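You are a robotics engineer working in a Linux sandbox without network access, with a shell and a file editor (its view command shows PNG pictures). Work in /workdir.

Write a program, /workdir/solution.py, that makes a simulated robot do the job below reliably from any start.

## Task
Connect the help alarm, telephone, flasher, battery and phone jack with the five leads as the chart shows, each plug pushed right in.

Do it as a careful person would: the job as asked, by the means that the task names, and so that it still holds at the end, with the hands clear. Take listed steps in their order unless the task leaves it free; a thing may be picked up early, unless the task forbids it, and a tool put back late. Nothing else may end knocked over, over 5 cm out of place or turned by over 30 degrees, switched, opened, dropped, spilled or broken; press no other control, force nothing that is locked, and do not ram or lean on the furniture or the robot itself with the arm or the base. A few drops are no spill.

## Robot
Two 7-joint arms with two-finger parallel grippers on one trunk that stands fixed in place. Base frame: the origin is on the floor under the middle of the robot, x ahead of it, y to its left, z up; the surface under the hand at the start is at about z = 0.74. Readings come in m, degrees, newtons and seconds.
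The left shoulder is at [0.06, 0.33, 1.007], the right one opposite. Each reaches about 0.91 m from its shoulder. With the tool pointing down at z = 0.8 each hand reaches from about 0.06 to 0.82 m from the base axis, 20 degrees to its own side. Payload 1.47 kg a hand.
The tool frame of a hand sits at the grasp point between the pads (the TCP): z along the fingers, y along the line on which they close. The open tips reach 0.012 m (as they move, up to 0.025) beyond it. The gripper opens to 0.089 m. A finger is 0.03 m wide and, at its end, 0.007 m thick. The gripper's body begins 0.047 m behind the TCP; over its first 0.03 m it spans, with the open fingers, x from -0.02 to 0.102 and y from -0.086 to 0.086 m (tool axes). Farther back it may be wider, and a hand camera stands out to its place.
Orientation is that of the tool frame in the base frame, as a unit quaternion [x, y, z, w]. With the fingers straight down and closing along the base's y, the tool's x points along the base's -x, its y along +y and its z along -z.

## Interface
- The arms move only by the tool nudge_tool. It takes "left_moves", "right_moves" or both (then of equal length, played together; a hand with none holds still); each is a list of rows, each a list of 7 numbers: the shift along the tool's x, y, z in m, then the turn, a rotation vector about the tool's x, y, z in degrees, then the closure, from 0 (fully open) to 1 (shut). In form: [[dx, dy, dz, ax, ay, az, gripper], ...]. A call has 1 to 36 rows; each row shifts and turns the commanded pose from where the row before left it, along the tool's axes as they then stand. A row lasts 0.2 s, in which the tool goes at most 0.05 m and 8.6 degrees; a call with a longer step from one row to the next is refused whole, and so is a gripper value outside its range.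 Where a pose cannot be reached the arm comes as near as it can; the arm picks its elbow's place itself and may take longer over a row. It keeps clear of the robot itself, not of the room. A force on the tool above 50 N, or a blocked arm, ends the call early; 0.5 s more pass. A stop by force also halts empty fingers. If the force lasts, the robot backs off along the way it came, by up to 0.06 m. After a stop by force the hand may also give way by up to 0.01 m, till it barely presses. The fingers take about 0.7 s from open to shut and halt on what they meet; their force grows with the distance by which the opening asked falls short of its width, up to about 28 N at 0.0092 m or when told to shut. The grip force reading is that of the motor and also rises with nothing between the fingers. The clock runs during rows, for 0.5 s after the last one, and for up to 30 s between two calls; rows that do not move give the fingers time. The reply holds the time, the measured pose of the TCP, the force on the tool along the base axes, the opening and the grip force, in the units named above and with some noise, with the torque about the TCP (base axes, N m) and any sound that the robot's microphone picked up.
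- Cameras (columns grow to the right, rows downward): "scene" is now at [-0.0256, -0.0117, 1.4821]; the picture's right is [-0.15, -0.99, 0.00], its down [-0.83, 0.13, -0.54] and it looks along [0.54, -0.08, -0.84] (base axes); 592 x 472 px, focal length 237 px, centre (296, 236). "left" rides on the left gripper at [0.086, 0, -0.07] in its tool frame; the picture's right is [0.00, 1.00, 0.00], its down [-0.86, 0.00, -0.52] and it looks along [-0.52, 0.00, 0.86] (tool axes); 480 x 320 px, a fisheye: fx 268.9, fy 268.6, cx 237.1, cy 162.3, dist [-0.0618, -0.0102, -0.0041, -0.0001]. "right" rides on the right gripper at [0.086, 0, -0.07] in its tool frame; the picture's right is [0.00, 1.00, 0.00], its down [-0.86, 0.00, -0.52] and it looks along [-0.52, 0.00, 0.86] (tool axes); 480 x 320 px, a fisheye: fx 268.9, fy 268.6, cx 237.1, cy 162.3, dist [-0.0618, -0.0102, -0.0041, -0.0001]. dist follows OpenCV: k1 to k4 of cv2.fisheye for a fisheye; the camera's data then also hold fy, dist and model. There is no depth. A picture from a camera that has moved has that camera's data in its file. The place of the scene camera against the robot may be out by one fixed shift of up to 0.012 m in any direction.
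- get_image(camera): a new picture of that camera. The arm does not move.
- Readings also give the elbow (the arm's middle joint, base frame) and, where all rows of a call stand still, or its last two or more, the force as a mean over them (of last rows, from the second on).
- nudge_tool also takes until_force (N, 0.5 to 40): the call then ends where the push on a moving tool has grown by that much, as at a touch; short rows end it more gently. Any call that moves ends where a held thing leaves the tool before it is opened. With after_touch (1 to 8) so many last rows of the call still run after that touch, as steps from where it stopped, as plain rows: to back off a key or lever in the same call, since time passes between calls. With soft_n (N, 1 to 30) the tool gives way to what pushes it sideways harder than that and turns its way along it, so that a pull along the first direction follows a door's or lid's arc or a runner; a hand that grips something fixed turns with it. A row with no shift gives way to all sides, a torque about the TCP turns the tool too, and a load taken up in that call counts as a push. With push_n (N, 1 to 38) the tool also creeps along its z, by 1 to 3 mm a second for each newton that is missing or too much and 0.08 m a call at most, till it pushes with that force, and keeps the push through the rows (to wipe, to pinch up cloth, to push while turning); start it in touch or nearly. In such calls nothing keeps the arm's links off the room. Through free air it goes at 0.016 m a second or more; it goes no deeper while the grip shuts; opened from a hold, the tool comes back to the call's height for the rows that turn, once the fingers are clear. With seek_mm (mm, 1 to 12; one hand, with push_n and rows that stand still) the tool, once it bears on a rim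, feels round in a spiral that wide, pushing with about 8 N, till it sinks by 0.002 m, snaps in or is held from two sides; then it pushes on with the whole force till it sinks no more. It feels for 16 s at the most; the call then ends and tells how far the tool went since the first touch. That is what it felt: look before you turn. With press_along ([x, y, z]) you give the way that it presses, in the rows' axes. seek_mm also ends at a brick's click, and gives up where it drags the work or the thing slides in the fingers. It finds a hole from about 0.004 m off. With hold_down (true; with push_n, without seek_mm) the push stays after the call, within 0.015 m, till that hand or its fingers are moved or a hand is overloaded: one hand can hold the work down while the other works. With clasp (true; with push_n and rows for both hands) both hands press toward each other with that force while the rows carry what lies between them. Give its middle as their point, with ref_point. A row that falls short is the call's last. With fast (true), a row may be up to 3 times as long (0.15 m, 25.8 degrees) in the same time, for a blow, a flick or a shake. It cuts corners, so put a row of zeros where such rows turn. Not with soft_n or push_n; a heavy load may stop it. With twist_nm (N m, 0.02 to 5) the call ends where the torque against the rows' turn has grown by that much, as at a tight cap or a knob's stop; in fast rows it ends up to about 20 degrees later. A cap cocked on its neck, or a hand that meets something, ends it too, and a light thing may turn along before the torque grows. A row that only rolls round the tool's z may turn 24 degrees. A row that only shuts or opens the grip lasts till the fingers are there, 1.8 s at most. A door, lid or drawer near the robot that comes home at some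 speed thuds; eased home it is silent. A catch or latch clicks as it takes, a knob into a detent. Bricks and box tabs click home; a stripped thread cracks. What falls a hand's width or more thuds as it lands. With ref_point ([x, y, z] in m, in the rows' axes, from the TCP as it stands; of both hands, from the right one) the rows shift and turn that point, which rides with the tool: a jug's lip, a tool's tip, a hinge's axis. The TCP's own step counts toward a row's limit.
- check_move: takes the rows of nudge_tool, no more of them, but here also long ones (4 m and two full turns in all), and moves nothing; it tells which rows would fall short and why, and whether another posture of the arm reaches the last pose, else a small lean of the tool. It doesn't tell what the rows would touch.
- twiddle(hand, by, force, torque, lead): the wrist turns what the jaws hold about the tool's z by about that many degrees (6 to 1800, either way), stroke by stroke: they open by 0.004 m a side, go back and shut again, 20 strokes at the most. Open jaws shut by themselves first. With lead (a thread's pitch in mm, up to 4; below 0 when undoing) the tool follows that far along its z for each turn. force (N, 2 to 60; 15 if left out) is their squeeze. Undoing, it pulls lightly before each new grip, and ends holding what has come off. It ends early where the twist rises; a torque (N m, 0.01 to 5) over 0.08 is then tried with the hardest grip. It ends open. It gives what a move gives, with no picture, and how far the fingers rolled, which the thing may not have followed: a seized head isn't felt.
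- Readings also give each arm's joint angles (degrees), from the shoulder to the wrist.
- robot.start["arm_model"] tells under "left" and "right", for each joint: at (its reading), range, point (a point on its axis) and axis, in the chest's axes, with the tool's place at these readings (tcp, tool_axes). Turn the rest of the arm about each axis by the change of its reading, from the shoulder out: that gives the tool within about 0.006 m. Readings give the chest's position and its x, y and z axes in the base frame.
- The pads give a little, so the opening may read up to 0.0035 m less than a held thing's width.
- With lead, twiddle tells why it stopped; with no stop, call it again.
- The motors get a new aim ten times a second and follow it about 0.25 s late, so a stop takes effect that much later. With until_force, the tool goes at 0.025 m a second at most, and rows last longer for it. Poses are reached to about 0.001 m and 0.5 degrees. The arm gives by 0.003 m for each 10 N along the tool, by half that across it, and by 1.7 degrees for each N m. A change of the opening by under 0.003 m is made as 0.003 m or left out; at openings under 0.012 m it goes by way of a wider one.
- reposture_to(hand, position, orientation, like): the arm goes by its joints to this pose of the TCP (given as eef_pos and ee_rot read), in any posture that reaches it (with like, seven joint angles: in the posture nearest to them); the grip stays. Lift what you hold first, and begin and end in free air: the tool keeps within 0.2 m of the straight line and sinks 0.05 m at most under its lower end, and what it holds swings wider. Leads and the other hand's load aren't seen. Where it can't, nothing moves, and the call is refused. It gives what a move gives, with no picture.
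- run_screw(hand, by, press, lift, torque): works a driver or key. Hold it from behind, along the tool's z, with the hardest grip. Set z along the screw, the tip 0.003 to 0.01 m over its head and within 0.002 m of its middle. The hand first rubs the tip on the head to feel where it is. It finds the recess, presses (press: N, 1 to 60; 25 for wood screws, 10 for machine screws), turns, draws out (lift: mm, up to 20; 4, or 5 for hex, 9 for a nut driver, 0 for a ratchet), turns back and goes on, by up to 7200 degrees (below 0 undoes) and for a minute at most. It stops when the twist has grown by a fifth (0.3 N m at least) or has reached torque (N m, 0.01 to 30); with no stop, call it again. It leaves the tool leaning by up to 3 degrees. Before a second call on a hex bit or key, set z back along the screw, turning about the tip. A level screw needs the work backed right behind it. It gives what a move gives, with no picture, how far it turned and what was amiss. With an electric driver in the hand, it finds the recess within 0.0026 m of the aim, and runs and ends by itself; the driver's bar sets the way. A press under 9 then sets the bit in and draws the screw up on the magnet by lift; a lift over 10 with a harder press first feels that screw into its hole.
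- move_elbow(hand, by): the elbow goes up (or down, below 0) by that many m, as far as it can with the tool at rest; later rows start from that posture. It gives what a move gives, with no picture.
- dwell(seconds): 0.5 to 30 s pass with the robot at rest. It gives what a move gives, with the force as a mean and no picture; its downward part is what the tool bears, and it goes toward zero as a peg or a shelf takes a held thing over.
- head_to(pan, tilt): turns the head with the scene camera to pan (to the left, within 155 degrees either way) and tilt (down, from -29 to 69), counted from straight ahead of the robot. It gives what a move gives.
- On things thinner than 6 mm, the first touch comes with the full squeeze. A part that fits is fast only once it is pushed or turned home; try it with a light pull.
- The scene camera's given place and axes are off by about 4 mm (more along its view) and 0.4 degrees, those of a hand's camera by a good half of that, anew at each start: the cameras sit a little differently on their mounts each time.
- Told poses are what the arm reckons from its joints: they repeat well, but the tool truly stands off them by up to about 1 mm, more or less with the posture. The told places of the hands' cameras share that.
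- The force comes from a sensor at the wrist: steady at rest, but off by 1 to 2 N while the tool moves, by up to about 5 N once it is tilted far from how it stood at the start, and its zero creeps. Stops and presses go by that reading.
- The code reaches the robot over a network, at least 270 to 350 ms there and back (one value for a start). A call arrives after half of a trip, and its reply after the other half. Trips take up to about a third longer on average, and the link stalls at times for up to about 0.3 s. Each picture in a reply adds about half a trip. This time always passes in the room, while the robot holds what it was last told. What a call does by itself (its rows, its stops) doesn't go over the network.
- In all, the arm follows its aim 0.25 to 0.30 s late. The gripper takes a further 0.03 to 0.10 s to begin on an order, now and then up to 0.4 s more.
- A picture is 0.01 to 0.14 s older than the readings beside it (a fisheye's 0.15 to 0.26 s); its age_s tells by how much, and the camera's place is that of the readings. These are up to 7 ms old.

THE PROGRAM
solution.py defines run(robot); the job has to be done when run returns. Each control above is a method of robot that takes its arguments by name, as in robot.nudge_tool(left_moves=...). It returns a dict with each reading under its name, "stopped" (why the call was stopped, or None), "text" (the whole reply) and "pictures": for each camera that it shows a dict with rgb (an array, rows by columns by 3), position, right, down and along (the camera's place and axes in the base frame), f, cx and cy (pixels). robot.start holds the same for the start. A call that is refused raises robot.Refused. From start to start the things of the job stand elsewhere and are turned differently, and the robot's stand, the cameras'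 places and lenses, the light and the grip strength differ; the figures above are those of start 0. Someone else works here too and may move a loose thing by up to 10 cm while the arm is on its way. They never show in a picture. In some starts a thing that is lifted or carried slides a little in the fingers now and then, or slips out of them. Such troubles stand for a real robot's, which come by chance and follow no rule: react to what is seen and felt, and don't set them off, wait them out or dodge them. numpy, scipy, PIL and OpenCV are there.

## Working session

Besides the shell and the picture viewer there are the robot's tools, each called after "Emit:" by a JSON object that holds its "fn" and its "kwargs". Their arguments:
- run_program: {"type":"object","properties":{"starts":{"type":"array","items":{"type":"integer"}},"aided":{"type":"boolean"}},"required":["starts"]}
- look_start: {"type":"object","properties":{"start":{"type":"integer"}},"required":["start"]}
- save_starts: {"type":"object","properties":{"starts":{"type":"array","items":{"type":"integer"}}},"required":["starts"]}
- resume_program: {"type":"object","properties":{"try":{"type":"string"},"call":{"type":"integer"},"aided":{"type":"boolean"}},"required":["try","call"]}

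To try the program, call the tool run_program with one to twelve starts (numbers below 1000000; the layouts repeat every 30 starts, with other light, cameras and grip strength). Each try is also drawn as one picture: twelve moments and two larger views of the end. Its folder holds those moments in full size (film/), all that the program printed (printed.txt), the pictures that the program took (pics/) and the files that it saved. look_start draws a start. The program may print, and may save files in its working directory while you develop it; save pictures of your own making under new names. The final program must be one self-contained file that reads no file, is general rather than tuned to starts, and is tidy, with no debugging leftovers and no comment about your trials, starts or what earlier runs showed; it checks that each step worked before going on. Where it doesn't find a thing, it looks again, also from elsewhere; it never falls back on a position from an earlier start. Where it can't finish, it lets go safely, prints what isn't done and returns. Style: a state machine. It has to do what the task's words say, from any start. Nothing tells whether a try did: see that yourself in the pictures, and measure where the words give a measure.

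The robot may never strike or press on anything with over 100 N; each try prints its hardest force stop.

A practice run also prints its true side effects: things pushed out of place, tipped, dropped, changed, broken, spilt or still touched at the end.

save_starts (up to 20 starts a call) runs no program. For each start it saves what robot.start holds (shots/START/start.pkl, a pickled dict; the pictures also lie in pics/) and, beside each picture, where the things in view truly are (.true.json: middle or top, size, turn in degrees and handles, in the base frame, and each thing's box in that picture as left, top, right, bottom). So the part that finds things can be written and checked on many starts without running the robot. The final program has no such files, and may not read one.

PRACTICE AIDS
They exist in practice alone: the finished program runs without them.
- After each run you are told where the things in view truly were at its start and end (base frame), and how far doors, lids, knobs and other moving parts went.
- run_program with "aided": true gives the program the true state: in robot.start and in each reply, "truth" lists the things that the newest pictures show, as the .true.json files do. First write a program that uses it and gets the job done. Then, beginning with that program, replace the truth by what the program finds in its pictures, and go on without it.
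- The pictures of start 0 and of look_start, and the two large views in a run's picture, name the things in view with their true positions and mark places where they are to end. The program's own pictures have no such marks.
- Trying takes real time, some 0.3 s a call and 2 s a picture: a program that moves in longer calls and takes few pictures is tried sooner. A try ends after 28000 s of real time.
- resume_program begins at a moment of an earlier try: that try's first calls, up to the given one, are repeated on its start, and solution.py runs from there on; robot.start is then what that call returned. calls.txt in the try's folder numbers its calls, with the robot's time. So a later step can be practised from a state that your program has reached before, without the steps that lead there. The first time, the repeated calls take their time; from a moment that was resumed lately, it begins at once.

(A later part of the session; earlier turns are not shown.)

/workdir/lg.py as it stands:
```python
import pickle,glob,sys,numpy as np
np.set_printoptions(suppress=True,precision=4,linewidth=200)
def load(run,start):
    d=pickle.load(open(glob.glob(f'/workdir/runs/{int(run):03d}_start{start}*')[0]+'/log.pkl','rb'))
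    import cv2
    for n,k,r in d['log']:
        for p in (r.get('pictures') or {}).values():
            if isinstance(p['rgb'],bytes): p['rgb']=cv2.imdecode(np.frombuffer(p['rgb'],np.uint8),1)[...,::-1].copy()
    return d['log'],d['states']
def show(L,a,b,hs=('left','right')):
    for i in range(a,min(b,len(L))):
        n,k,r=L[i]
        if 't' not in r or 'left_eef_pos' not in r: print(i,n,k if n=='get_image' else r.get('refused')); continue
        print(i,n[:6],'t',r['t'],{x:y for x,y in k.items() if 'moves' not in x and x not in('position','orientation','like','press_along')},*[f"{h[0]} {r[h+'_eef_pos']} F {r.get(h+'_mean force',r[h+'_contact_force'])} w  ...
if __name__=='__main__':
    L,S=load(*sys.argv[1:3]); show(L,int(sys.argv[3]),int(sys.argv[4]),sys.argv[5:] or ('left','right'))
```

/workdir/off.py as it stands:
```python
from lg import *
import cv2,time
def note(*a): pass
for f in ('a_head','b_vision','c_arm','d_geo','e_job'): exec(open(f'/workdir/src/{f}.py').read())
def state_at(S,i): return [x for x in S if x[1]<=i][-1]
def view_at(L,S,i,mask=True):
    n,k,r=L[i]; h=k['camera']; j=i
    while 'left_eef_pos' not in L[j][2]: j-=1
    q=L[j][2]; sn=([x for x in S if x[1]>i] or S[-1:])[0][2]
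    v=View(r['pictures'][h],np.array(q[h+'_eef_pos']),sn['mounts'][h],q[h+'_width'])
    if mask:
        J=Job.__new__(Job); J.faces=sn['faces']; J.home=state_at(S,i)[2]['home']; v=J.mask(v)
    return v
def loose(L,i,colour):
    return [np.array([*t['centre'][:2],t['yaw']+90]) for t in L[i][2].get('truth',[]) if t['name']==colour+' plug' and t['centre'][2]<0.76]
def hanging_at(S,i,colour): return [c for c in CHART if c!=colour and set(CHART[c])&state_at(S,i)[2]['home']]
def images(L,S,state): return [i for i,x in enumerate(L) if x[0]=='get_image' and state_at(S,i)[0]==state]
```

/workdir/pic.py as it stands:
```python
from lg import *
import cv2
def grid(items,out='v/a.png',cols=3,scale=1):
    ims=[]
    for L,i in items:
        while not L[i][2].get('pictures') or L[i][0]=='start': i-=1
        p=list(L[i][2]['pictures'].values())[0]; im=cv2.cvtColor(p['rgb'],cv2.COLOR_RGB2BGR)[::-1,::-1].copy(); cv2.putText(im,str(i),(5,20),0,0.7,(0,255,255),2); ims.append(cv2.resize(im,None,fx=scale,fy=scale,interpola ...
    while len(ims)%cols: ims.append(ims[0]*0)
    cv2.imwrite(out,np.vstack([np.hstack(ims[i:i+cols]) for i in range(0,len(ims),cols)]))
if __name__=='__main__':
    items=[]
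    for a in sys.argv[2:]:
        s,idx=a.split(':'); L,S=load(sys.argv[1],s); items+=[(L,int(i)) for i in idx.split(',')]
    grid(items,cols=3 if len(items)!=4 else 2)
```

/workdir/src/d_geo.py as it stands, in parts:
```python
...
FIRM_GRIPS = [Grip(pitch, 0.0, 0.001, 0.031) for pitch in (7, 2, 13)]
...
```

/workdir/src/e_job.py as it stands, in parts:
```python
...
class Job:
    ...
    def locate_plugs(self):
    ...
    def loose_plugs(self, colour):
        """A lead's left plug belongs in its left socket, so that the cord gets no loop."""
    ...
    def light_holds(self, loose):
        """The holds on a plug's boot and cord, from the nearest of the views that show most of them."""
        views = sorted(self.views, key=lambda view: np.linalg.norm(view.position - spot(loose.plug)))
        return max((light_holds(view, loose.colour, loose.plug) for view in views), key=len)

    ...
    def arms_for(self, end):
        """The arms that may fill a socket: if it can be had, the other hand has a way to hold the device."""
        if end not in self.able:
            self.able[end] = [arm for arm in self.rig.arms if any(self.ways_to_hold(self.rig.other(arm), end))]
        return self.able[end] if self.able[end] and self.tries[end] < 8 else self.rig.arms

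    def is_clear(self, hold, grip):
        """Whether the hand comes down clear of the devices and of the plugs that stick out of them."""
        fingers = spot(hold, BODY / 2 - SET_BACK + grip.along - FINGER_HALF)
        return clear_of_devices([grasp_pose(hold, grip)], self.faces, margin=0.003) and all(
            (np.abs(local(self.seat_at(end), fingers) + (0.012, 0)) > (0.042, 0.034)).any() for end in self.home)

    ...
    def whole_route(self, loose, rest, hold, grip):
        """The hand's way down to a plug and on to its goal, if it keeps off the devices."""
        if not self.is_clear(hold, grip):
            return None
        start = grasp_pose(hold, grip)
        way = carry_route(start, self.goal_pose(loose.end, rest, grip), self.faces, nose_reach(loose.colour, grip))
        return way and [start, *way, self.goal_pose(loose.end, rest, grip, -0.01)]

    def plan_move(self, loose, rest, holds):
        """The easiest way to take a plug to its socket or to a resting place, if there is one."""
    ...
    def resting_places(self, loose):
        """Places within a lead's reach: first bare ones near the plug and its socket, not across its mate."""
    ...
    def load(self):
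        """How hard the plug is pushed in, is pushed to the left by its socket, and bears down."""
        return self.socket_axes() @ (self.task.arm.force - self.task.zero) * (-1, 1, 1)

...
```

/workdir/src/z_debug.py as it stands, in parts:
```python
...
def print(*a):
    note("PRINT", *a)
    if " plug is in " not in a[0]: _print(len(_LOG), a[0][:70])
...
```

Emit:
{"fn": "run_program", "kwargs": {"starts": [37,38,39,40,42,86], "aided": true}}

```text
start 37: the program ran to its end; ended at 1189 s after 568 calls; force stops 0; side effects: none; picture: runs/015_start37/film.png
truly, at the start (base frame, m): grey lead middle [0.452, 0.106, 0.744]; grey plug middle [0.553, 0.19, 0.746], turned -72.0 degrees; grey plug middle [0.584, 0.095, 0.746], turned -73.0 degrees; blue lead middle [0.443, 0.352, 0.743]; blue plug middle [0.575, 0.353, 0.746], turned -112.0 degrees; blue plug middle [0.538, 0.26, 0.746], turned -112.0 degrees; yellow lead middle [0.406, -0.158, 0.745]; yellow plug middle [0.537, -0.148, 0.746], turned -107.0 degrees; yellow plug middle [0.511, -0.242, 0.746], turned -106.0 degrees; red lead middle [0.444, 0.036, 0.743]; red plug middle [0.574, 0.04, 0.747], turned -111.0 degrees; red plug middle [0.54, -0.054, 0.746], turned -111.0 degrees; black lead middle [0.392, -0.165, 0.743]; black plug middle [0.504, -0.104, 0.747], turned -83.0 degrees; black plug middle [0.52, -0.196, 0.746], turned -81.0 degrees
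truly, at the end (base frame, m): grey lead middle [0.599, 0.197, 0.767]; grey plug middle [0.686, 0.37, 0.776], turned -94.0 degrees; grey plug middle [0.653, 0.09, 0.776], turned -92.0 degrees; blue lead middle [0.549, 0.131, 0.757]; blue plug middle [0.681, 0.211, 0.776], turned -81.0 degrees; blue plug middle [0.651, 0.039, 0.776], turned -93.0 degrees; yellow lead middle [0.545, -0.172, 0.762]; yellow plug middle [0.649, -0.014, 0.776], turned -92.0 degrees; yellow plug middle [0.631, -0.319, 0.776], turned -95.0 degrees; red lead middle [0.564, -0.034, 0.759]; red plug middle [0.644, -0.064, 0.776], turned -96.0 degrees; red plug middle [0.619, -0.16, 0.776], turned -94.0 degrees; black lead middle [0.53, -0.229, 0.753]; black plug middle [0.613, -0.194, 0.746], turned -141.0 degrees; black plug middle [0.625, -0.375, 0.776], turned -95.0 degrees; backup power pack middle [0.71, -0.195, 0.784], turned -94.0 degrees
130 PICK: the left hand did not get where it was sent (stopped in row 5 (l
262 BACK_OFF: the red plug did not find its socket
378 CHOOSE: no way is seen for the black plug
515 CHOOSE: no way is seen for the black plug
528 HOVER: the black plug is no longer where it was seen
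569 not done: the black lead is not in 5 V of the battery
home 9 calls 569 real 3290

start 38: the program ran to its end; ended at 1230 s after 541 calls; force stops 0; side effects: none; picture: runs/015_start38/film.png
truly, at the start (base frame, m): grey lead middle [0.365, 0.136, 0.743]; grey plug middle [0.473, 0.212, 0.746], turned -77.0 degrees; grey plug middle [0.496, 0.115, 0.746], turned -77.0 degrees; blue lead middle [0.291, 0.328, 0.743]; blue plug middle [0.422, 0.344, 0.746], turned -105.0 degrees; blue plug middle [0.396, 0.247, 0.746], turned -105.0 degrees; yellow lead middle [0.44, -0.256, 0.743]; yellow plug middle [0.572, -0.243, 0.746], turned -106.0 degrees; yellow plug middle [0.544, -0.339, 0.746], turned -106.0 degrees; red lead middle [0.425, -0.022, 0.743]; red plug middle [0.532, 0.052, 0.746], turned -78.0 degrees; red plug middle [0.553, -0.045, 0.746], turned -78.0 degrees; black lead middle [0.372, -0.178, 0.744]; black plug middle [0.481, -0.105, 0.746], turned -79.0 degrees; black plug middle [0.5, -0.204, 0.747], turned -80.0 degrees; backup power pack middle [0.7, -0.145, 0.784], turned -80.0 degrees
truly, at the end (base frame, m): grey lead middle [0.439, 0.245, 0.756]; grey plug middle [0.513, 0.391, 0.776], turned -79.0 degrees; grey plug middle [0.568, 0.123, 0.776], turned -81.0 degrees; blue lead middle [0.452, 0.148, 0.757]; blue plug middle [0.558, 0.252, 0.776], turned -79.0 degrees; blue plug middle [0.579, 0.072, 0.776], turned -79.0 degrees; yellow lead middle [0.517, -0.151, 0.763]; yellow plug middle [0.589, 0.02, 0.776], turned -78.0 degrees; yellow plug middle [0.633, -0.29, 0.776], turned -80.0 degrees; red lead middle [0.483, -0.104, 0.755]; red plug middle [0.597, -0.031, 0.776], turned -79.0 degrees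; red plug middle [0.603, -0.133, 0.776], turned -80.0 degrees; black lead middle [0.511, -0.285, 0.756]; black plug middle [0.613, -0.188, 0.776], turned -80.0 degrees; black plug middle [0.64, -0.346, 0.775], turned -81.0 degrees; backup power pack middle [0.7, -0.145, 0.784], turned -80.0 degrees
398 LAND: something lies beside the grey plug
417 CARRY: the left hand did not get where it was sent (stopped in row 3 (
home 10 calls 542 real 3400

start 39: the program ran to its end; ended at 1093 s after 499 calls; force stops 0; side effects: none; picture: runs/015_start39/film.png
truly, at the start (base frame, m): grey lead middle [0.418, 0.135, 0.742]; grey plug middle [0.531, 0.133, 0.747], turned -120.0 degrees; grey plug middle [0.531, 0.049, 0.747], turned -115.0 degrees; blue lead middle [0.472, 0.369, 0.742]; blue plug middle [0.604, 0.377, 0.746], turned -109.0 degrees; blue plug middle [0.572, 0.282, 0.746], turned -109.0 degrees; yellow lead middle [0.379, -0.204, 0.742]; yellow plug middle [0.487, -0.134, 0.746], turned -82.0 degrees; yellow plug middle [0.511, -0.221, 0.746], turned -75.0 degrees; red lead middle [0.491, 0.129, 0.743]; red plug middle [0.608, 0.195, 0.746], turned -84.0 degrees; red plug middle [0.614, 0.09, 0.746], turned -84.0 degrees; black lead middle [0.488, -0.06, 0.743]; black plug middle [0.604, -0.001, 0.746], turned -85.0 degrees; black plug middle [0.612, -0.1, 0.746], turned -86.0 degrees; backup power pack middle [0.737, -0.19, 0.784], turned -107.0 degrees
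truly, at the end (base frame, m): grey lead middle [0.627, 0.282, 0.757]; grey plug middle [0.74, 0.39, 0.776], turned -98.0 degrees; grey plug middle [0.732, 0.145, 0.776], turned -114.0 degrees; blue lead middle [0.599, 0.188, 0.756]; blue plug middle [0.723, 0.242, 0.776], turned -83.0 degrees; blue plug middle [0.709, 0.098, 0.776], turned -116.0 degrees; yellow lead middle [0.583, -0.109, 0.76]; yellow plug middle [0.686, 0.051, 0.776], turned -115.0 degrees; yellow plug middle [0.618, -0.29, 0.776], turned -101.0 degrees; red lead middle [0.558, -0.009, 0.757]; red plug middle [0.661, 0.006, 0.776], turned -116.0 degrees; red plug middle [0.656, -0.135, 0.776], turned -110.0 degrees; black lead middle [0.54, -0.203, 0.759]; black plug middle [0.64, -0.189, 0.776], turned -108.0 degrees; black plug middle [0.606, -0.345, 0.776], turned -102.0 degrees; big button telephone middle [0.808, 0.253, 0.795], turned -83.0 degrees
387 LAND: the left hand did not get where it was sent (stopped in row 10 (
home 10 calls 500 real 3476

start 40: the program ran to its end; ended at 962 s after 491 calls; force stops 0; side effects: none; picture: runs/015_start40/film.png
truly, at the start (base frame, m): grey lead middle [0.373, 0.231, 0.743]; grey plug middle [0.504, 0.231, 0.746], turned -113.0 degrees; grey plug middle [0.469, 0.137, 0.746], turned -112.0 degrees; blue lead middle [0.361, 0.35, 0.744]; blue plug middle [0.475, 0.426, 0.746], turned -71.0 degrees; blue plug middle [0.486, 0.321, 0.746], turned -78.0 degrees; yellow lead middle [0.451, -0.301, 0.743]; yellow plug middle [0.584, -0.296, 0.746], turned -110.0 degrees; yellow plug middle [0.55, -0.39, 0.746], turned -110.0 degrees; red lead middle [0.444, 0.023, 0.743]; red plug middle [0.554, 0.093, 0.746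], turned -80.0 degrees; red plug middle [0.571, -0.005, 0.746], turned -80.0 degrees; black lead middle [0.435, -0.153, 0.743]; black plug middle [0.556, -0.102, 0.746], turned -90.0 degrees; black plug middle [0.556, -0.202, 0.746], turned -90.0 degrees; backup power pack middle [0.725, -0.15, 0.784], turned -92.0 degrees
truly, at the end (base frame, m): grey lead middle [0.493, 0.262, 0.756]; grey plug middle [0.568, 0.409, 0.776], turned -86.0 degrees; grey plug middle [0.617, 0.132, 0.776], turned -83.0 degrees; blue lead middle [0.494, 0.155, 0.756]; blue plug middle [0.597, 0.261, 0.776], turned -80.0 degrees; blue plug middle [0.624, 0.081, 0.776], turned -83.0 degrees; yellow lead middle [0.539, -0.137, 0.76]; yellow plug middle [0.631, 0.029, 0.776], turned -82.0 degrees; yellow plug middle [0.637, -0.28, 0.776], turned -85.0 degrees; red lead middle [0.515, -0.078, 0.755]; red plug middle [0.635, -0.023, 0.776], turned -83.0 degrees; red plug middle [0.633, -0.118, 0.776], turned -92.0 degrees; black lead middle [0.533, -0.224, 0.759]; black plug middle [0.63, -0.174, 0.776], turned -92.0 degrees; black plug middle [0.64, -0.336, 0.776], turned -85.0 degrees; big button telephone middle [0.685, 0.277, 0.795], turned -80.0 degrees
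425 LAND: something lies beside the grey plug
492 in doubt: the blue plug did not snap into LINE of the telephone
home 10 calls 492 real 2778

start 42: the program ran to its end; ended at 1048 s after 447 calls; force stops 0; side effects: none; picture: runs/015_start42/film.png
truly, at the start (base frame, m): grey lead middle [0.502, 0.164, 0.744]; grey plug middle [0.633, 0.183, 0.746], turned -104.0 degrees; grey plug middle [0.608, 0.086, 0.746], turned -104.0 degrees; blue lead middle [0.533, 0.345, 0.743]; blue plug middle [0.66, 0.384, 0.746], turned -95.0 degrees; blue plug middle [0.651, 0.284, 0.746], turned -95.0 degrees; yellow lead middle [0.359, -0.214, 0.743]; yellow plug middle [0.486, -0.174, 0.747], turned -92.0 degrees; yellow plug middle [0.476, -0.273, 0.746], turned -95.0 degrees; red lead middle [0.505, 0.087, 0.743]; red plug middle [0.627, 0.136, 0.746], turned -91.0 degrees; red plug middle [0.625, 0.036, 0.746], turned -91.0 degrees; black lead middle [0.459, -0.178, 0.743]; black plug middle [0.564, -0.1, 0.746], turned -76.0 degrees; black plug middle [0.589, -0.196, 0.746], turned -76.0 degrees
truly, at the end (base frame, m): grey lead middle [0.64, 0.205, 0.764]; grey plug middle [0.768, 0.344, 0.776], turned -104.0 degrees; grey plug middle [0.697, 0.071, 0.776], turned -104.0 degrees; blue lead middle [0.599, 0.161, 0.758]; blue plug middle [0.72, 0.205, 0.776], turned -97.0 degrees; blue plug middle [0.684, 0.021, 0.776], turned -106.0 degrees; yellow lead middle [0.539, -0.164, 0.757]; yellow plug middle [0.671, -0.03, 0.776], turned -103.0 degrees; yellow plug middle [0.594, -0.325, 0.776], turned -105.0 degrees; red lead middle [0.583, 0.04, 0.755]; red plug middle [0.656, -0.078, 0.776], turned -106.0 degrees; red plug middle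 [0.649, 0.001, 0.747], turned -105.0 degrees; black lead middle [0.524, -0.235, 0.76]; black plug middle [0.635, -0.233, 0.776], turned -99.0 degrees; black plug middle [0.578, -0.379, 0.776], turned -105.0 degrees; big button telephone middle [0.806, 0.195, 0.795], turned -96.0 degrees
205 CHOOSE: no way is seen for the red plug
248 CHOOSE: no way is seen for the red plug
291 CHOOSE: no way is seen for the red plug
424 CHOOSE: no way is seen for the red plug
437 LAND: something lies beside the red plug
448 not done: the red lead is not in 12 V of the battery
home 9 calls 448 real 2899

start 86: the program ran to its end; ended at 1036 s after 496 calls; force stops 0; side effects: none; picture: runs/015_start86/film.png
truly, at the start (base frame, m): grey lead middle [0.261, -0.023, 0.742]; grey plug middle [0.383, 0.026, 0.746], turned -90.0 degrees; grey plug middle [0.383, -0.074, 0.746], turned -90.0 degrees; blue lead middle [0.385, 0.097, 0.743]; blue plug middle [0.509, 0.142, 0.746], turned -92.0 degrees; blue plug middle [0.505, 0.042, 0.746], turned -92.0 degrees; yellow lead middle [0.312, -0.361, 0.744]; yellow plug middle [0.443, -0.372, 0.746], turned -114.0 degrees; yellow plug middle [0.4, -0.462, 0.746], turned -119.0 degrees; red lead middle [0.322, -0.117, 0.743]; red plug middle [0.418, -0.033, 0.746], turned -68.0 degrees; red plug middle [0.454, -0.125, 0.746], turned -68.0 degrees; black lead middle [0.254, -0.274, 0.743]; black plug middle [0.344, -0.179, 0.746], turned -65.0 degrees; black plug middle [0.384, -0.27, 0.747], turned -70.0 degrees; backup power pack middle [0.608, -0.285, 0.784], turned -92.0 degrees
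truly, at the end (base frame, m): grey lead middle [0.46, 0.121, 0.762]; grey plug middle [0.546, 0.282, 0.776], turned -94.0 degrees; grey plug middle [0.564, -0.004, 0.776], turned -89.0 degrees; blue lead middle [0.446, 0.067, 0.758]; blue plug middle [0.547, 0.132, 0.776], turned -96.0 degrees; blue plug middle [0.563, -0.056, 0.776], turned -92.0 degrees; yellow lead middle [0.433, -0.247, 0.761]; yellow plug middle [0.563, -0.108, 0.776], turned -90.0 degrees; yellow plug middle [0.496, -0.408, 0.776], turned -95.0 degrees; red lead middle [0.422, -0.187, 0.756]; red plug middle [0.56, -0.16, 0.776], turned -91.0 degrees; red plug middle [0.516, -0.254, 0.776], turned -92.0 degrees; black lead middle [0.385, -0.374, 0.757]; black plug middle [0.514, -0.31, 0.776], turned -92.0 degrees; black plug middle [0.489, -0.464, 0.776], turned -94.0 degrees; big button telephone middle [0.633, 0.123, 0.795], turned -96.0 degrees
home 10 calls 497 real 3004
```

```bash
cd /workdir; grep -h '^HOVER\|PRINT' runs/015_start37/notes.txt | grep -v 'plug is in' | sed 's/ t [0-9]* real [0-9]*//; s/ 0.0010 0.0310//; s/\] [0-9.]* \[[^]]*\]$/]/' | cut -c1-150; python nt.py 15 37 118 135 | cut -c1-220;  grep -h '^HOVER\|PRINT' runs/015_start42/notes.txt | grep -v 'plug is in' | sed 's/ t [0-9]* real [0-9]*//; s/ 0.0010 0.0310//; s/\] [0-9.]* \[[^]]*\]$/]/' | cut -c1-150
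```

```text
HOVER call 9 grey [help alarm LINE] left [ 0.5811  0.0935 12.7   ] None [7 0.0000]
HOVER call 52 yellow [flasher BELL] right [  0.5083  -0.2439 -17.8   ] None [7 0.0000]
HOVER call 85 black [flasher POWER] right [ 0.5225 -0.1965  6.2   ] None [7 0.0000]
HOVER call 119 black [battery 5 V] left [ 0.5097 -0.1414 55.8   ] [ 0.5574 -0.1934 -3.72  ] [7 0.0000]
  130 PRINT PICK: the left hand did not get where it was sent (stopped in row 5 (left hand): the force on the tool changed by as much as was asked; th
HOVER call 141 black [battery 5 V] right [ 0.5086 -0.1781 46.    ] [ 0.5397 -0.2319 -4.02  ] [7 0.0000]
HOVER call 168 red [battery 12 V] right [  0.5414  -0.0548 -22.2   ] None [7 0.0000]
HOVER call 212 red [help alarm POWER] right [ 0.6176  0.0207 -9.    ] None [7 0.0000]
  262 PRINT BACK_OFF: the red plug did not find its socket
HOVER call 278 red [help alarm POWER] right [  0.6028  -0.0212 -19.2   ] None [7 0.0000]
HOVER call 325 yellow [help alarm BELL] right [ 0.5241 -0.1956 33.6   ] None [7 0.0000]
  378 PRINT CHOOSE: no way is seen for the black plug
HOVER call 378 blue [help alarm PHONE] left [  0.5371   0.2612 -21.    ] None [7 0.0000]
HOVER call 430 blue [telephone LINE] left [ 0.5769  0.3429 54.5   ] None [7 0.0000]
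HOVER call 471 grey [phone jack LINE] left [ 0.5437  0.1661 65.3   ] None [7 0.0000]
  515 PRINT CHOOSE: no way is seen for the black plug
HOVER call 523 black [battery 5 V] right [ 0.5168  0.1851 40.8   ] None [7 0.0000]
  528 PRINT HOVER: the black plug is no longer where it was seen
  569 PRINT not done: the black lead is not in 5 V of the battery
  119 order [[black bat 2.65] [blue hel 3.72] [yellow hel 3.72] [grey pho 3.80] [red bat 4.02] [blue tel 4.40] [red hel 4.78]]
HOVER call 119 t 229 real 605 black [battery 5 V] left [ 0.5097 -0.1414 55.8   ] [ 0.5574 -0.1934 -3.72  ] [7 0.0000 0.0010 0.0310] 0.0500 [ 53.  42.  -6.  56.  -3.  83. -76.]
  124 hover [0.0007 0.002  1.7   ]
  124 landings [289 361 208 408 422 388 139 294 171 96 49 4 136]
LAND call 124 t 250 real 634
  126 land [7 0.0540 0.0010 0.0000] 0.0004
  129 centre [-34.799  -10.2215] -1.50 0.78 0.83
  130 ! nudge_tool [row 5 l changed]
  130 PRINT PICK: the left hand did not get where it was sent ([row 5 l changed]
RECOVER call 130 t 268 real 692
SURVEY call 132 t 271 real 705
HOVER call 9 yellow [flasher BELL] right [ 0.4717 -0.2742 -9.7   ] None [7 0.0000]
HOVER call 42 grey [help alarm LINE] left [  0.6073   0.0842 -14.4   ] None [7 0.0000]
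HOVER call 86 black [flasher POWER] right [ 0.5883 -0.197  16.2   ] None [7 0.0000]
HOVER call 118 black [battery 5 V] right [ 0.5649 -0.0998 31.1   ] None [7 0.0000]
HOVER call 162 yellow [help alarm BELL] left [ 0.5221 -0.1659 51.    ] None [7 0.0000]
  205 PRINT CHOOSE: no way is seen for the red plug
HOVER call 205 red [help alarm POWER] left [ 0.6259  0.1347 -1.7   ] None [7 0.0000]
  248 PRINT CHOOSE: no way is seen for the red plug
HOVER call 248 blue [help alarm PHONE] left [ 0.6481  0.2849 -4.7   ] None [7 0.0000]
  291 PRINT CHOOSE: no way is seen for the red plug
HOVER call 291 grey [phone jack LINE] left [ 0.6318  0.181  22.8   ] [  0.6925   0.3018 -14.82  ] [7 0.0000]
HOVER call 315 blue [telephone LINE] left [ 0.6516  0.3564 61.    ] None [7 0.0000]
HOVER call 346 grey [phone jack LINE] left [ 0.6847  0.2921 28.8   ] [  0.6538   0.3321 -14.64  ] [7 0.0000]
HOVER call 369 grey [phone jack LINE] left [ 0.6503  0.3309 31.    ] [  0.6678   0.2663 -14.52  ] [7 0.0000]
HOVER call 392 grey [phone jack LINE] left [ 0.667   0.2647 -3.5   ] None [2 0.0000]
  424 PRINT CHOOSE: no way is seen for the red plug
HOVER call 430 red [battery 12 V] right [  0.6455   0.0035 -10.8   ] [ 0.5559 -0.2456 -8.66  ] [0 -0.0250 0.0035 0.0180]
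  437 PRINT LAND: something lies beside the red plug
  448 PRINT not done: the red lead is not in 12 V of the battery
```

```bash
cd /workdir; python nt.py 15 37 141 168 all | grep -v ' face' | cut -c1-330; grep ' order\| plugs' runs/015_start37/notes.txt | awk '$1>200' | cut -c1-200 | head -30; python nt.py 15 42 9 9 all | grep -v ' face' | cut -c1-500;  grep ' order' runs/015_start42/notes.txt | cut -c1-200 | head -8; python pic.py 15 37:123,128,167,514 42:8,434
```

```text
  141 plugs [[[ 0.5516  0.1894 13.1   ] 1.00 grey] [[  0.5363   0.2612 -21.    ] 0.99 blue] [[  0.5419  -0.0545 -20.5   ] 0.96 red] [[  0.5744   0.3535 -20.3   ] 0.95 blue] [[ 0.5086 -0.1781 46.    ] 0.93 black] [[  0.5943   0.025
  141 order [[black bat 2.31] [red bat 2.35] [blue hel 3.38] [grey pho 3.50] [yellow hel 3.71] [blue tel 4.10] [red hel 4.56]]
HOVER call 141 t 288 real 740 black [battery 5 V] right [ 0.5086 -0.1781 46.    ] [ 0.5397 -0.2319 -4.02  ] [7 0.0000 0.0010 0.0310] 1.59 [ 118.   20. -108.  123.   26.   60.  132.]
  145 hover [0.0009 0.0013 1.3   ]
  145 landings [241 305 188 389 460 521 140 528 452 105 251 0 168]
LAND call 145 t 306 real 764
  147 land [7 0.0540 0.0010 0.0000] 0.0002
  150 centre [-2.999  -6.7785] 1.50 0.83 0.94
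  152 centre [-0.4155 -3.3475] 1.50 0.85 0.87
  153 grip 0.0128 -0.0002
LAY call 155 t 333 real 873
SURVEY call 159 t 342 real 904
  168 plugs [[[ 0.5529  0.1899 14.6   ] 1.00 grey] [[  0.5368   0.2613 -21.    ] 0.99 blue] [[ 0.5573 -0.2263 16.9   ] 0.97 black] [[  0.5414  -0.0548 -22.2   ] 0.96 red] [[  0.5746   0.3534 -20.5   ] 0.95 blue] [[ 0.5246 -0.1949 
  168 order [[red bat 1.75] [black bat 2.34] [blue hel 2.84] [grey pho 2.97] [yellow hel 3.12] [blue tel 3.61] [red hel 3.95]]
HOVER call 168 t 358 real 937 red [battery 12 V] right [  0.5414  -0.0548 -22.2   ] None [7 0.0000 0.0010 0.0310] 0.0134 [  16.   13.   18.  103.  -11.   62. -119.]
  212 plugs [[[ 0.5541  0.1902 32.6   ] 1.00 grey] [[  0.5367   0.2611 -21.5   ] 0.99 blue] [[ 0.5574 -0.2262 17.5   ] 0.97 black] [[  0.5739   0.3537 -20.4   ] 0.95 blue] [[ 0.5247 -0.195  33.5   ] 0
  212 order [[red hel 1.83] [yellow hel 2.30] [black bat 2.36] [blue hel 2.91] [grey pho 3.02] [blue tel 3.72]]
  278 plugs [[[ 0.5527  0.1862 49.8   ] 1.00 grey] [[  0.5369   0.2613 -21.2   ] 0.99 blue] [[ 0.5575 -0.2264 16.9   ] 0.97 black] [[  0.5737   0.3538 -19.8   ] 0.95 blue] [[  0.6028  -0.0212 -19.2   
  278 order [[red hel 1.88] [blue hel 1.97] [black bat 2.40] [grey pho 3.04] [yellow hel 3.22] [blue tel 3.53]]
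  325 plugs [[[ 0.5434  0.1661 64.2   ] 1.00 grey] [[  0.5366   0.2614 -21.5   ] 0.99 blue] [[ 0.5582 -0.2265 17.5   ] 0.96 black] [[  0.5737   0.3536 -20.8   ] 0.95 blue] [[ 0.5241 -0.1956 33.6   ] 0
  325 order [[yellow hel 2.56] [blue hel 2.66] [blue tel 2.81] [black bat 3.04] [grey pho 3.06]]
  370 plugs [[[ 0.5436  0.166  64.8   ] 1.00 grey] [[  0.5371   0.2612 -21.    ] 0.99 blue] [[  0.5742   0.3536 -21.5   ] 0.95 blue]]
  378 plugs [[[ 0.5436  0.166  64.8   ] 1.00 grey] [[  0.5371   0.2612 -21.    ] 0.99 blue] [[  0.5737   0.3542 -19.9   ] 0.97 blue] [[  0.6137  -0.1925 -47.5   ] 0.68 black]]
  378 order [[black bat 2.14] [blue hel 2.23] [blue tel 2.39] [grey pho 2.62]]
  422 plugs [[[ 0.5432  0.1658 63.7   ] 1.00 grey] [[ 0.5759  0.3412 55.2   ] 0.95 blue]]
  430 plugs [[[ 0.5432  0.1658 63.7   ] 1.00 grey] [[ 0.5769  0.3429 54.5   ] 0.97 blue]]
  430 order [[blue tel 1.02] [grey pho 1.32]]
  463 plugs [[[ 0.5437  0.1661 65.3   ] 1.00 grey]]
  471 plugs [[[ 0.5437  0.1661 65.3   ] 1.00 grey]]
  471 order [[grey pho 0.0249]]
  507 plugs []
  515 plugs [[[  0.6144  -0.1949 -49.9   ] 0.67 black]]
  515 order [[black bat 0.0022]]
  523 plugs [[[ 0.5168  0.1851 40.8   ] 0.71 black]]
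  523 order [[black bat 3.04]]
  537 plugs []
  545 plugs []
  553 plugs []
  561 plugs []
  561 order []
  569 plugs []
  569 order []
  9 plugs [[[ 0.4717 -0.2742 -9.7   ] 0.97 yellow] [[ 0.5658 -0.099  15.    ] 0.94 black] [[  0.6101   0.0831 -11.9   ] 0.93 grey] [[ 0.6264  0.1344 -2.2   ] 0.93 red] [[  0.6311   0.1821 -11.4   ] 0.93 grey] [[ 0.5893 -0.1972 13.
  9 order [[yellow fla 1.42] [grey hel 1.43] [yellow hel 1.54] [black fla 1.97] [grey pho 2.45] [red hel 2.76] [red bat 2.92] [black bat 2.97] [blue tel 3.37] [blue hel 4.87]]
HOVER call 9 t 9 real 26 yellow [flasher BELL] right [ 0.4717 -0.2742 -9.7   ] None [7 0.0000 0.0010 0.0310] 0.60 [-103.   35.  122.  133.  -37.   65. -132.]
  9 order [[yellow fla 1.42] [grey hel 1.43] [yellow hel 1.54] [black fla 1.97] [grey pho 2.45] [red hel 2.76] [red bat 2.92] [black bat 2.97] [blue tel 3.37] [blue hel 4.87]]
  42 order [[grey hel 1.13] [black fla 1.14] [yellow hel 1.42] [grey pho 2.27] [red hel 2.42] [black bat 2.67] [red bat 2.78] [blue tel 3.09] [blue hel 4.63]]
  86 order [[black fla 1.06] [yellow hel 1.43] [red hel 2.23] [red bat 2.67] [black bat 2.70] [grey pho 2.82] [blue tel 3.01] [blue hel 3.27]]
  118 order [[black bat 0.76] [yellow hel 1.23] [red bat 1.89] [red hel 1.95] [grey pho 2.30] [blue tel 2.73] [blue hel 2.95]]
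  162 order [[yellow hel 0.52] [red bat 0.52] [red hel 1.72] [grey pho 2.01] [blue tel 2.49] [blue hel 2.69]]
  205 order [[red bat 0.48] [red hel 1.68] [grey pho 2.02] [blue tel 2.50] [blue hel 2.65]]
  248 order [[red bat 0.44] [blue hel 1.19] [grey pho 1.26] [blue tel 2.21]]
  291 order [[red bat 0.52] [grey pho 1.32] [blue tel 1.55]]
```

View /workdir/v/a.png

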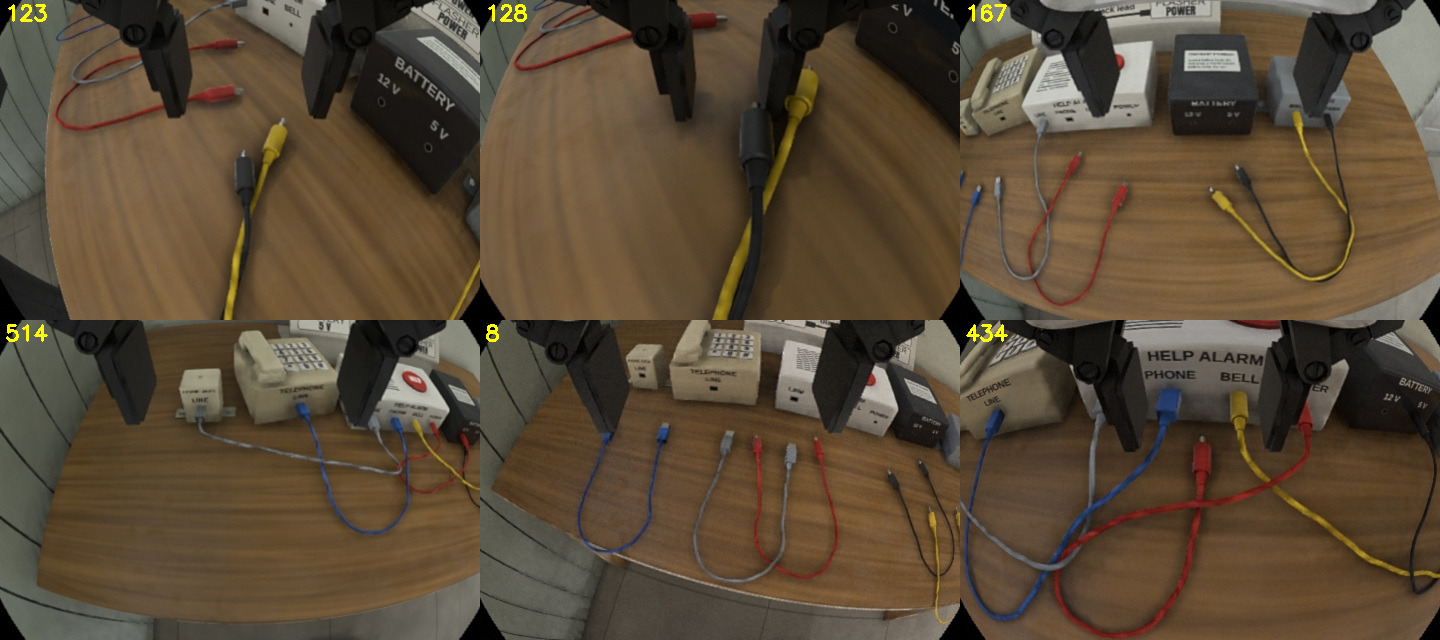

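```bash
cd /workdir; cat > rj.py <<'E'
from off import *
import types
def job_at(L,S,i):
    """the job as it stood at the CHOOSE at call i"""
    k=[n for n,x in enumerate(S) if x[0]=='choose' and x[1]==i][0]; sn=S[k][2]; a=S[k-1][1]
    J=Job(types.SimpleNamespace(start=L[0][2])); j=i-1
    while 'left_eef_pos' not in L[j][2]: j-=1
    J.rig.readings=L[j][2]; J.faces=sn['faces']; J.row=J.rig.left.chain.row=J.rig.right.chain.row=sn['row']
    J.home=set(sn['home']); J.pushed=set(J.home)
    J.idx=[n for n in range(a,i) if L[n][0]=='get_image']
    J.views=[view_at(L,S,n,False) for n in J.idx]
    J.locate_plugs()
    return J
E
cat > ev12.py <<'E'
from rj import *
for s,calls,c in ((37,(378,515),'black'),(42,(205,248,291,424),'red')):
    L,S=load(15,s)
    for i in calls:
        J=job_at(L,S,i); lo=[l for l in J.loose_plugs(c) if l.end[0]=='battery'][0]
        H=[(lo.plug,g) for g in FIRM_GRIPS]+J.light_holds(lo)
        R=J.resting_places(lo)
        print(s,i,lo.plug,[(int(h[1].along*1000),int(J.is_clear(*h))) for h in H],'rests',len(R),R[:1],'able',[a.name for a in J.arms_for(lo.end)])
        print('   leads on',''.join('01'[bool(J.plan_move(lo,None,[(r,FIRM_GRIPS[0])]))] for r in R[:20]),'route',[''.join('01'[bool(J.whole_route(lo,r,*h))] for r in R[:8]) for h in H])
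E
python ev12.py
```

```text
37 378 [  0.6136  -0.1929 -48.    ] [(0, 0), (0, 0), (0, 0), (-25, 0), (-36, 0)] rests 221 [[ 0.5563 -0.2135 23.98  ]] able ['left', 'right']
   leads on 11111111111111111111 route ['00000000', '00000000', '00000000', '00000000', '00000000']Traceback (most recent call last):
  File "/workdir/ev12.py", line 5, in <module>
    J=job_at(L,S,i); lo=[l for l in J.loose_plugs(c) if l.end[0]=='battery'][0]
                        ~~~~~~~~~~~~~~~~~~~~~~~~~~~~~~~~~~~~~~~~~~~~~~~~~~~~^^^
IndexError: list index out of range
```

```bash
cd /workdir; sed -i 's/(378,515)/(378,)/' ev12.py; python ev12.py | tail -8;  python pic.py 15 37:366,369,375,377,506,514
```

```text
42 205 [ 0.6239  0.0352 -1.2   ] [(0, 1), (0, 1), (0, 1), (-25, 1), (-36, 1), (-48, 1), (-60, 1), (-72, 1), (-88, 1)] rests 202 [[ 0.5439 -0.0221 -8.36  ]] able ['left']
   leads on 00000000000000000000 route ['11111111', '11111111', '11111111', '11111111', '11111111', '11111111', '11111111', '11111111', '11111111']
42 248 [ 0.6199  0.029  30.8   ] [(0, 1), (0, 1), (0, 1), (-25, 1), (-36, 1), (-48, 1), (-60, 1), (-72, 1), (-88, 1)] rests 233 [[  0.585   -0.1496 -36.36  ]] able ['left']
   leads on 00000000000000000000 route ['11111111', '11111111', '11111111', '11111111', '11111111', '11111111', '11111111', '11111111', '11111111']
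42 291 [ 0.6213  0.0291 31.6   ] [(0, 1), (0, 1), (0, 1), (-25, 1), (-36, 1), (-48, 1), (-60, 1), (-72, 1), (-88, 1)] rests 233 [[  0.5851  -0.1503 -36.18  ]] able ['left']
   leads on 00000000000000000000 route ['11111111', '11111111', '11111111', '11111111', '11111111', '11111111', '11111111', '11111111', '11111111']
42 424 [  0.6465   0.0017 -14.8   ] [(0, 0), (0, 0), (0, 0), (-25, 1), (-36, 1), (-48, 1), (-60, 1), (-72, 1), (-88, 1)] rests 324 [[  0.5849  -0.1502 -36.18  ]] able ['left']
   leads on 00000000000000000000 route ['00000000', '00000000', '00000000', '11111111', '11111111', '11111111', '11111111', '11111111', '11111111']
```

View /workdir/v/a.png

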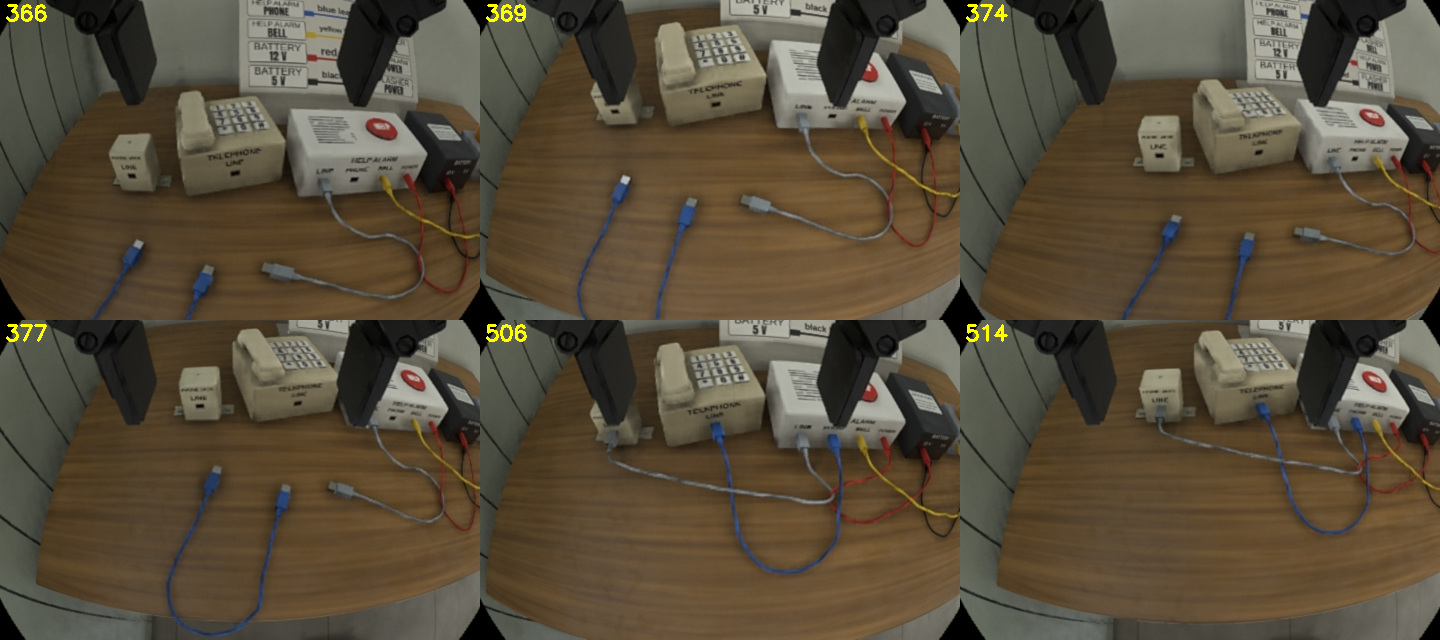

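```bash
cd /workdir; grep -n 'HOVER.*telephone' runs/015_start40/notes.txt | cut -c1-60; python nt.py 15 40 350 415 | grep -A12 'HOVER.*telephone' | cut -c1-330; for s in 37 38 39 42 86; do python nt.py 15 $s | grep -B4 'is in LINE of the telephone' | grep 'push' | cut -c1-300; done;  for s in 92 88 34; do python nt.py 14 $s | grep -B4 'is in LINE of the telephone' | grep 'push' | cut -c1-300; done
```

```text
380:HOVER call 360 t 706 real 2079 blue [telephone LINE] lef
HOVER call 360 t 706 real 2079 blue [telephone LINE] left [ 0.4785  0.395  81.5   ] None [7 0.0000 0.0010 0.0310] 0.29 [ -26.  -11.   21.  128.   -3.   61. -103.]
  364 hover [-0.0004  0.0033 -0.5   ]
  364 landings [0 0 0 0 0 0 0 0 0 0 0 0 0]
LAND call 364 t 717 real 2094
  366 land [7 0.0000 0.0010 0.0310] -0.0002
  367 centre [ 1.  -0.3] 0.0000 0.82 1.00
  368 grip 0.0150 -0.0002
  372 align [0.0006 0.0012 0.    ] 0.82 [0 0.0000]
    push -3.7:0,-0,0 | 2.1:1,0,0 | 3.1:3,1,-0 | 6.6:5,1,1 | 7.5:9,1,5 | 9.3:14,2,8 | 9.5:19,3,12 | 11.7:21,2,13
REGRIP call 381 t 752 real 2221
    push 14.3:23,3,15 | 9.3:0,1,0 | 9.4:7,2,3 | 9.6:14,3,8 | 9.8:21,4,13 | 16.1:14,1,9 | 19.9:12,1,10
REGRIP call 391 t 767 real 2266
    push 23.3:15,1,13 | 9.2:0,1,0 | 9.2:6,3,3 | 10.6:10,3,5 | 13.2:11,1,6 | 15.8:13,2,9 | 19.3:13,1,11
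    push -2.9:0,-0,-0 | 2.0:0,0,-1 | 3.2:3,1,1 | 5.6:5,1,2 | 7.1:6,2,3 | 8.7:11,3,6 | 11.9:14,4,9 | 13.5:17,3,11* | 13.7:24,5,15*
    push -2.3:0,0,0 | 1.4:1,1,1 | 2.6:2,-1,-1 | 5.0:3,0,0 | 6.6:5,1,1 | 9.2:8,1,4 | 11.8:9,1,6* | 11.9:17,3,11*
    push -2.9:-0,0,0 | 2.5:0,-0,-0 | 3.5:2,-0,0 | 6.4:3,-0,1 | 8.1:6,0,2 | 10.5:9,1,4 | 13.5:8,0,5* | 13.5:19,1,10*
    push -2.9:-0,-0,-0 | 2.0:1,-0,-0 | 3.3:2,-1,0 | 5.9:3,-0,1 | 7.7:7,0,2 | 11.2:8,0,3 | 13.0:12,1,6* | 14.8:18,2,10*
    push -2.9:0,-0,-0 | 1.7:0,0,-1 | 2.8:3,1,1 | 4.0:5,0,1 | 6.7:6,1,4 | 7.9:11,3,6 | 9.3:15,4,9 | 13.3:14,2,11* | 13.5:20,3,15*
    push -3.9:0,0,-0 | 1.9:-0,0,-0 | 2.9:3,-0,-0 | 4.2:6,0,2 | 7.5:6,1,5 | 8.1:13,1,8 | 9.7:17,2,12 | 13.8:16,2,12* | 14.0:22,2,17*
    push -3.3:0,-0,-0 | 0.4:5,-0,1 | 2.7:4,-0,1 | 3.6:7,0,2 | 4.9:11,2,6 | 8.3:13,2,7* | 9.8:17,2,11*
    push -3.1:0,0,0 | -0.0:4,1,1 | 1.4:5,1,1 | 3.3:5,0,0 | 4.4:10,2,4 | 7.5:12,2,6 | 10.1:15,3,10* | 10.2:20,4,13*
```

```bash
cd /workdir; python nt.py 15 40 | grep -B3 'grey plug is in\|blue plug is in PH' | grep 'push' | cut -c1-250; python - <<'E'
from off import *
L,S=load(15,40)
for i in range(373,404):
    r=L[i][2]; T=r.get('truth',[])
    d=[t for t in T if 'telephone' in t['name']]; P=[t for t in T if t['name']=='blue plug' and t['centre'][1]>0.2]
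    if i==373: print(d, [t['name'] for t in T])
    print(i,r.get('left_eef_pos'),r.get('left_mean force'),r.get('left_width'),d[0]['centre'] if d else '',P[0]['centre'] if P else '')
E
```

```text
    push -2.8:0,0,-0 | 1.5:0,0,0 | 3.2:3,1,0 | 4.7:5,2,1 | 7.5:5,2,-0 | 8.1:10,2,3 | 8.9:14,4,3 | 10.1:16,3,2
    push 10.3:22,5,3 | 9.3:-0,0,0 | 9.4:6,2,2 | 9.5:12,5,5 | 9.8:17,5,5 | 10.0:22,6,5 | 14.3:17,3,2* | 14.3:24,4,4*
    push -3.2:-0,-0,-0 | 1.6:1,1,-0 | 3.4:3,2,0 | 5.5:4,2,0 | 7.1:8,3,2 | 7.9:10,3,1 | 11.2:11,3,1 | 12.8:12,2,1* | 12.9:18,4,2*
    push -3.3:0,-0,0 | 2.0:-0,0,-0 | 3.6:2,1,0 | 6.6:3,1,1 | 8.2:6,0,1 | 9.3:10,0,2 | 12.8:9,0,2* | 13.9:12,1,2* | 14.0:17,0,2*
[{'name': 'big button telephone', 'centre': [0.659, 0.276, 0.795], 'size': [0.15, 0.15, 0.109], 'yaw': -81.0, 'tilt': 0, 'foot_top_z': [0.74, 0.849]}] ['grey lead', 'grey plug', 'grey plug', 'blue lead', 'blue plug', 'blue plug', 'yellow lead', 'yellow plug', 'yellow plug', 'red lead', 'red plug', 'red plug', 'black lead', 'black plug', 'black plug', 'big button telephone']
373 [0.5544, 0.2591, 0.7965] [-1.55, 0.34, 0.49] 0.0153 [0.659, 0.276, 0.795] [0.563, 0.26, 0.776]
374 [0.5554, 0.2592, 0.7965] [-3.83, 0.64, -0.27] 0.0153 [0.659, 0.276, 0.795] [0.564, 0.261, 0.776]
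375 [0.5589, 0.2598, 0.7965] [-5.81, 0.72, 1.55] 0.0153 [0.659, 0.276, 0.795] [0.567, 0.261, 0.776]
376 [0.5597, 0.2601, 0.7966] [-9.73, -0.07, 4.8] 0.0153 [0.659, 0.276, 0.795] [0.568, 0.261, 0.776]
377 [0.5615, 0.2604, 0.7963] [-14.19, 0.15, 8.25] 0.0153 [0.659, 0.276, 0.795] [0.57, 0.262, 0.776]
378 [0.5617, 0.2604, 0.7961] [-19.94, 0.31, 12.22] 0.0153 [0.659, 0.276, 0.795] [0.57, 0.262, 0.776]
379 [0.564, 0.2602, 0.795] [-21.39, -0.67, 13.25] 0.0153 [0.661, 0.276, 0.795] [0.572, 0.262, 0.775]
380 [0.5666, 0.2604, 0.7945] [-23.61, -0.37, 15.48] 0.0153 [0.663, 0.276, 0.795] [0.574, 0.262, 0.775]
381 [0.5665, 0.2604, 0.7944] [-3.32, 0.57, 1.08] 0.015 [0.663, 0.276, 0.795] [0.574, 0.262, 0.775]
382 [0.5674, 0.2597, 0.7942] [-0.88, 0.49, 0.41] 0.0228 [0.663, 0.276, 0.795] [0.574, 0.262, 0.775]
383 [0.5619, 0.2595, 0.7955] [-0.47, 0.29, 0.22] 0.0228 [0.663, 0.276, 0.795] [0.574, 0.262, 0.775]
384 [0.5617, 0.2598, 0.7954] [-0.82, 1.01, 0.23] 0.0153 [0.663, 0.276, 0.795] [0.574, 0.262, 0.775]
385 [0.5618, 0.2598, 0.7955] [-7.4, 1.4, 3.34] 0.0153 [0.663, 0.276, 0.795] [0.574, 0.262, 0.775]
386 [0.5619, 0.2598, 0.7956] [-14.82, 0.76, 8.18] 0.0153 [0.663, 0.276, 0.795] [0.574, 0.262, 0.775]
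387 [0.5622, 0.2598, 0.7954] [-22.09, 1.09, 12.81] 0.0153 [0.663, 0.276, 0.795] [0.574, 0.262, 0.775]
388 [0.5685, 0.2601, 0.7937] [-14.12, -0.35, 9.24] 0.0153 [0.668, 0.277, 0.795] [0.579, 0.262, 0.775]
389 [0.5723, 0.2606, 0.7928] [-12.87, -0.1, 10.4] 0.0153 [0.671, 0.277, 0.795] [0.582, 0.262, 0.775]
390 [0.5757, 0.2607, 0.7921] [-15.24, -0.56, 13.28] 0.0153 [0.673, 0.277, 0.795] [0.585, 0.262, 0.775]
391 [0.5757, 0.2607, 0.7921] [-2.84, 1.5, 1.68] 0.0153 [0.673, 0.277, 0.795] [0.585, 0.262, 0.775]
392 [0.5759, 0.2605, 0.7924] [-0.88, 0.48, 0.5] 0.0228 [0.673, 0.277, 0.795] [0.585, 0.262, 0.775]
393 [0.5696, 0.259, 0.7931] [-0.53, 0.4, 0.19] 0.0228 [0.673, 0.277, 0.795] [0.585, 0.262, 0.775]
394 [0.5692, 0.2597, 0.7931] [-0.84, 1.68, 0.51] 0.0153 [0.674, 0.277, 0.795] [0.585, 0.262, 0.775]
395 [0.5692, 0.2597, 0.7932] [-7.03, 2.21, 3.36] 0.0153 [0.674, 0.277, 0.795] [0.585, 0.262, 0.775]
396 [0.5706, 0.2594, 0.793] [-10.96, 1.76, 4.78] 0.0153 [0.675, 0.277, 0.795] [0.586, 0.262, 0.775]
397 [0.5733, 0.259, 0.7924] [-11.67, 0.14, 6.44] 0.0153 [0.677, 0.277, 0.795] [0.589, 0.262, 0.775]
398 [0.5759, 0.2592, 0.7923] [-13.24, 0.35, 8.83] 0.0153 [0.679, 0.277, 0.795] [0.591, 0.261, 0.775]
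399 [0.5794, 0.2595, 0.7916] [-13.51, -0.3, 10.93] 0.0153 [0.682, 0.277, 0.795] [0.594, 0.262, 0.775]
400 [0.5827, 0.2596, 0.7909] [-15.62, -0.14, 14.0] 0.0153 [0.685, 0.277, 0.795] [0.597, 0.262, 0.775]
401 [0.5827, 0.2595, 0.7908] [-1.03, 2.7, 0.64] 0.0153 [0.685, 0.277, 0.795] [0.597, 0.262, 0.775]
402 [0.5827, 0.2584, 0.7907] [-0.65, 0.77, 0.24] 0.0258 [0.685, 0.277, 0.795] [0.597, 0.262, 0.775]
403 [0.5824, 0.259, 0.8512] [-0.56, 0.3, 0.28] 0.0258 [0.685, 0.277, 0.795] [0.597, 0.262, 0.775]
```

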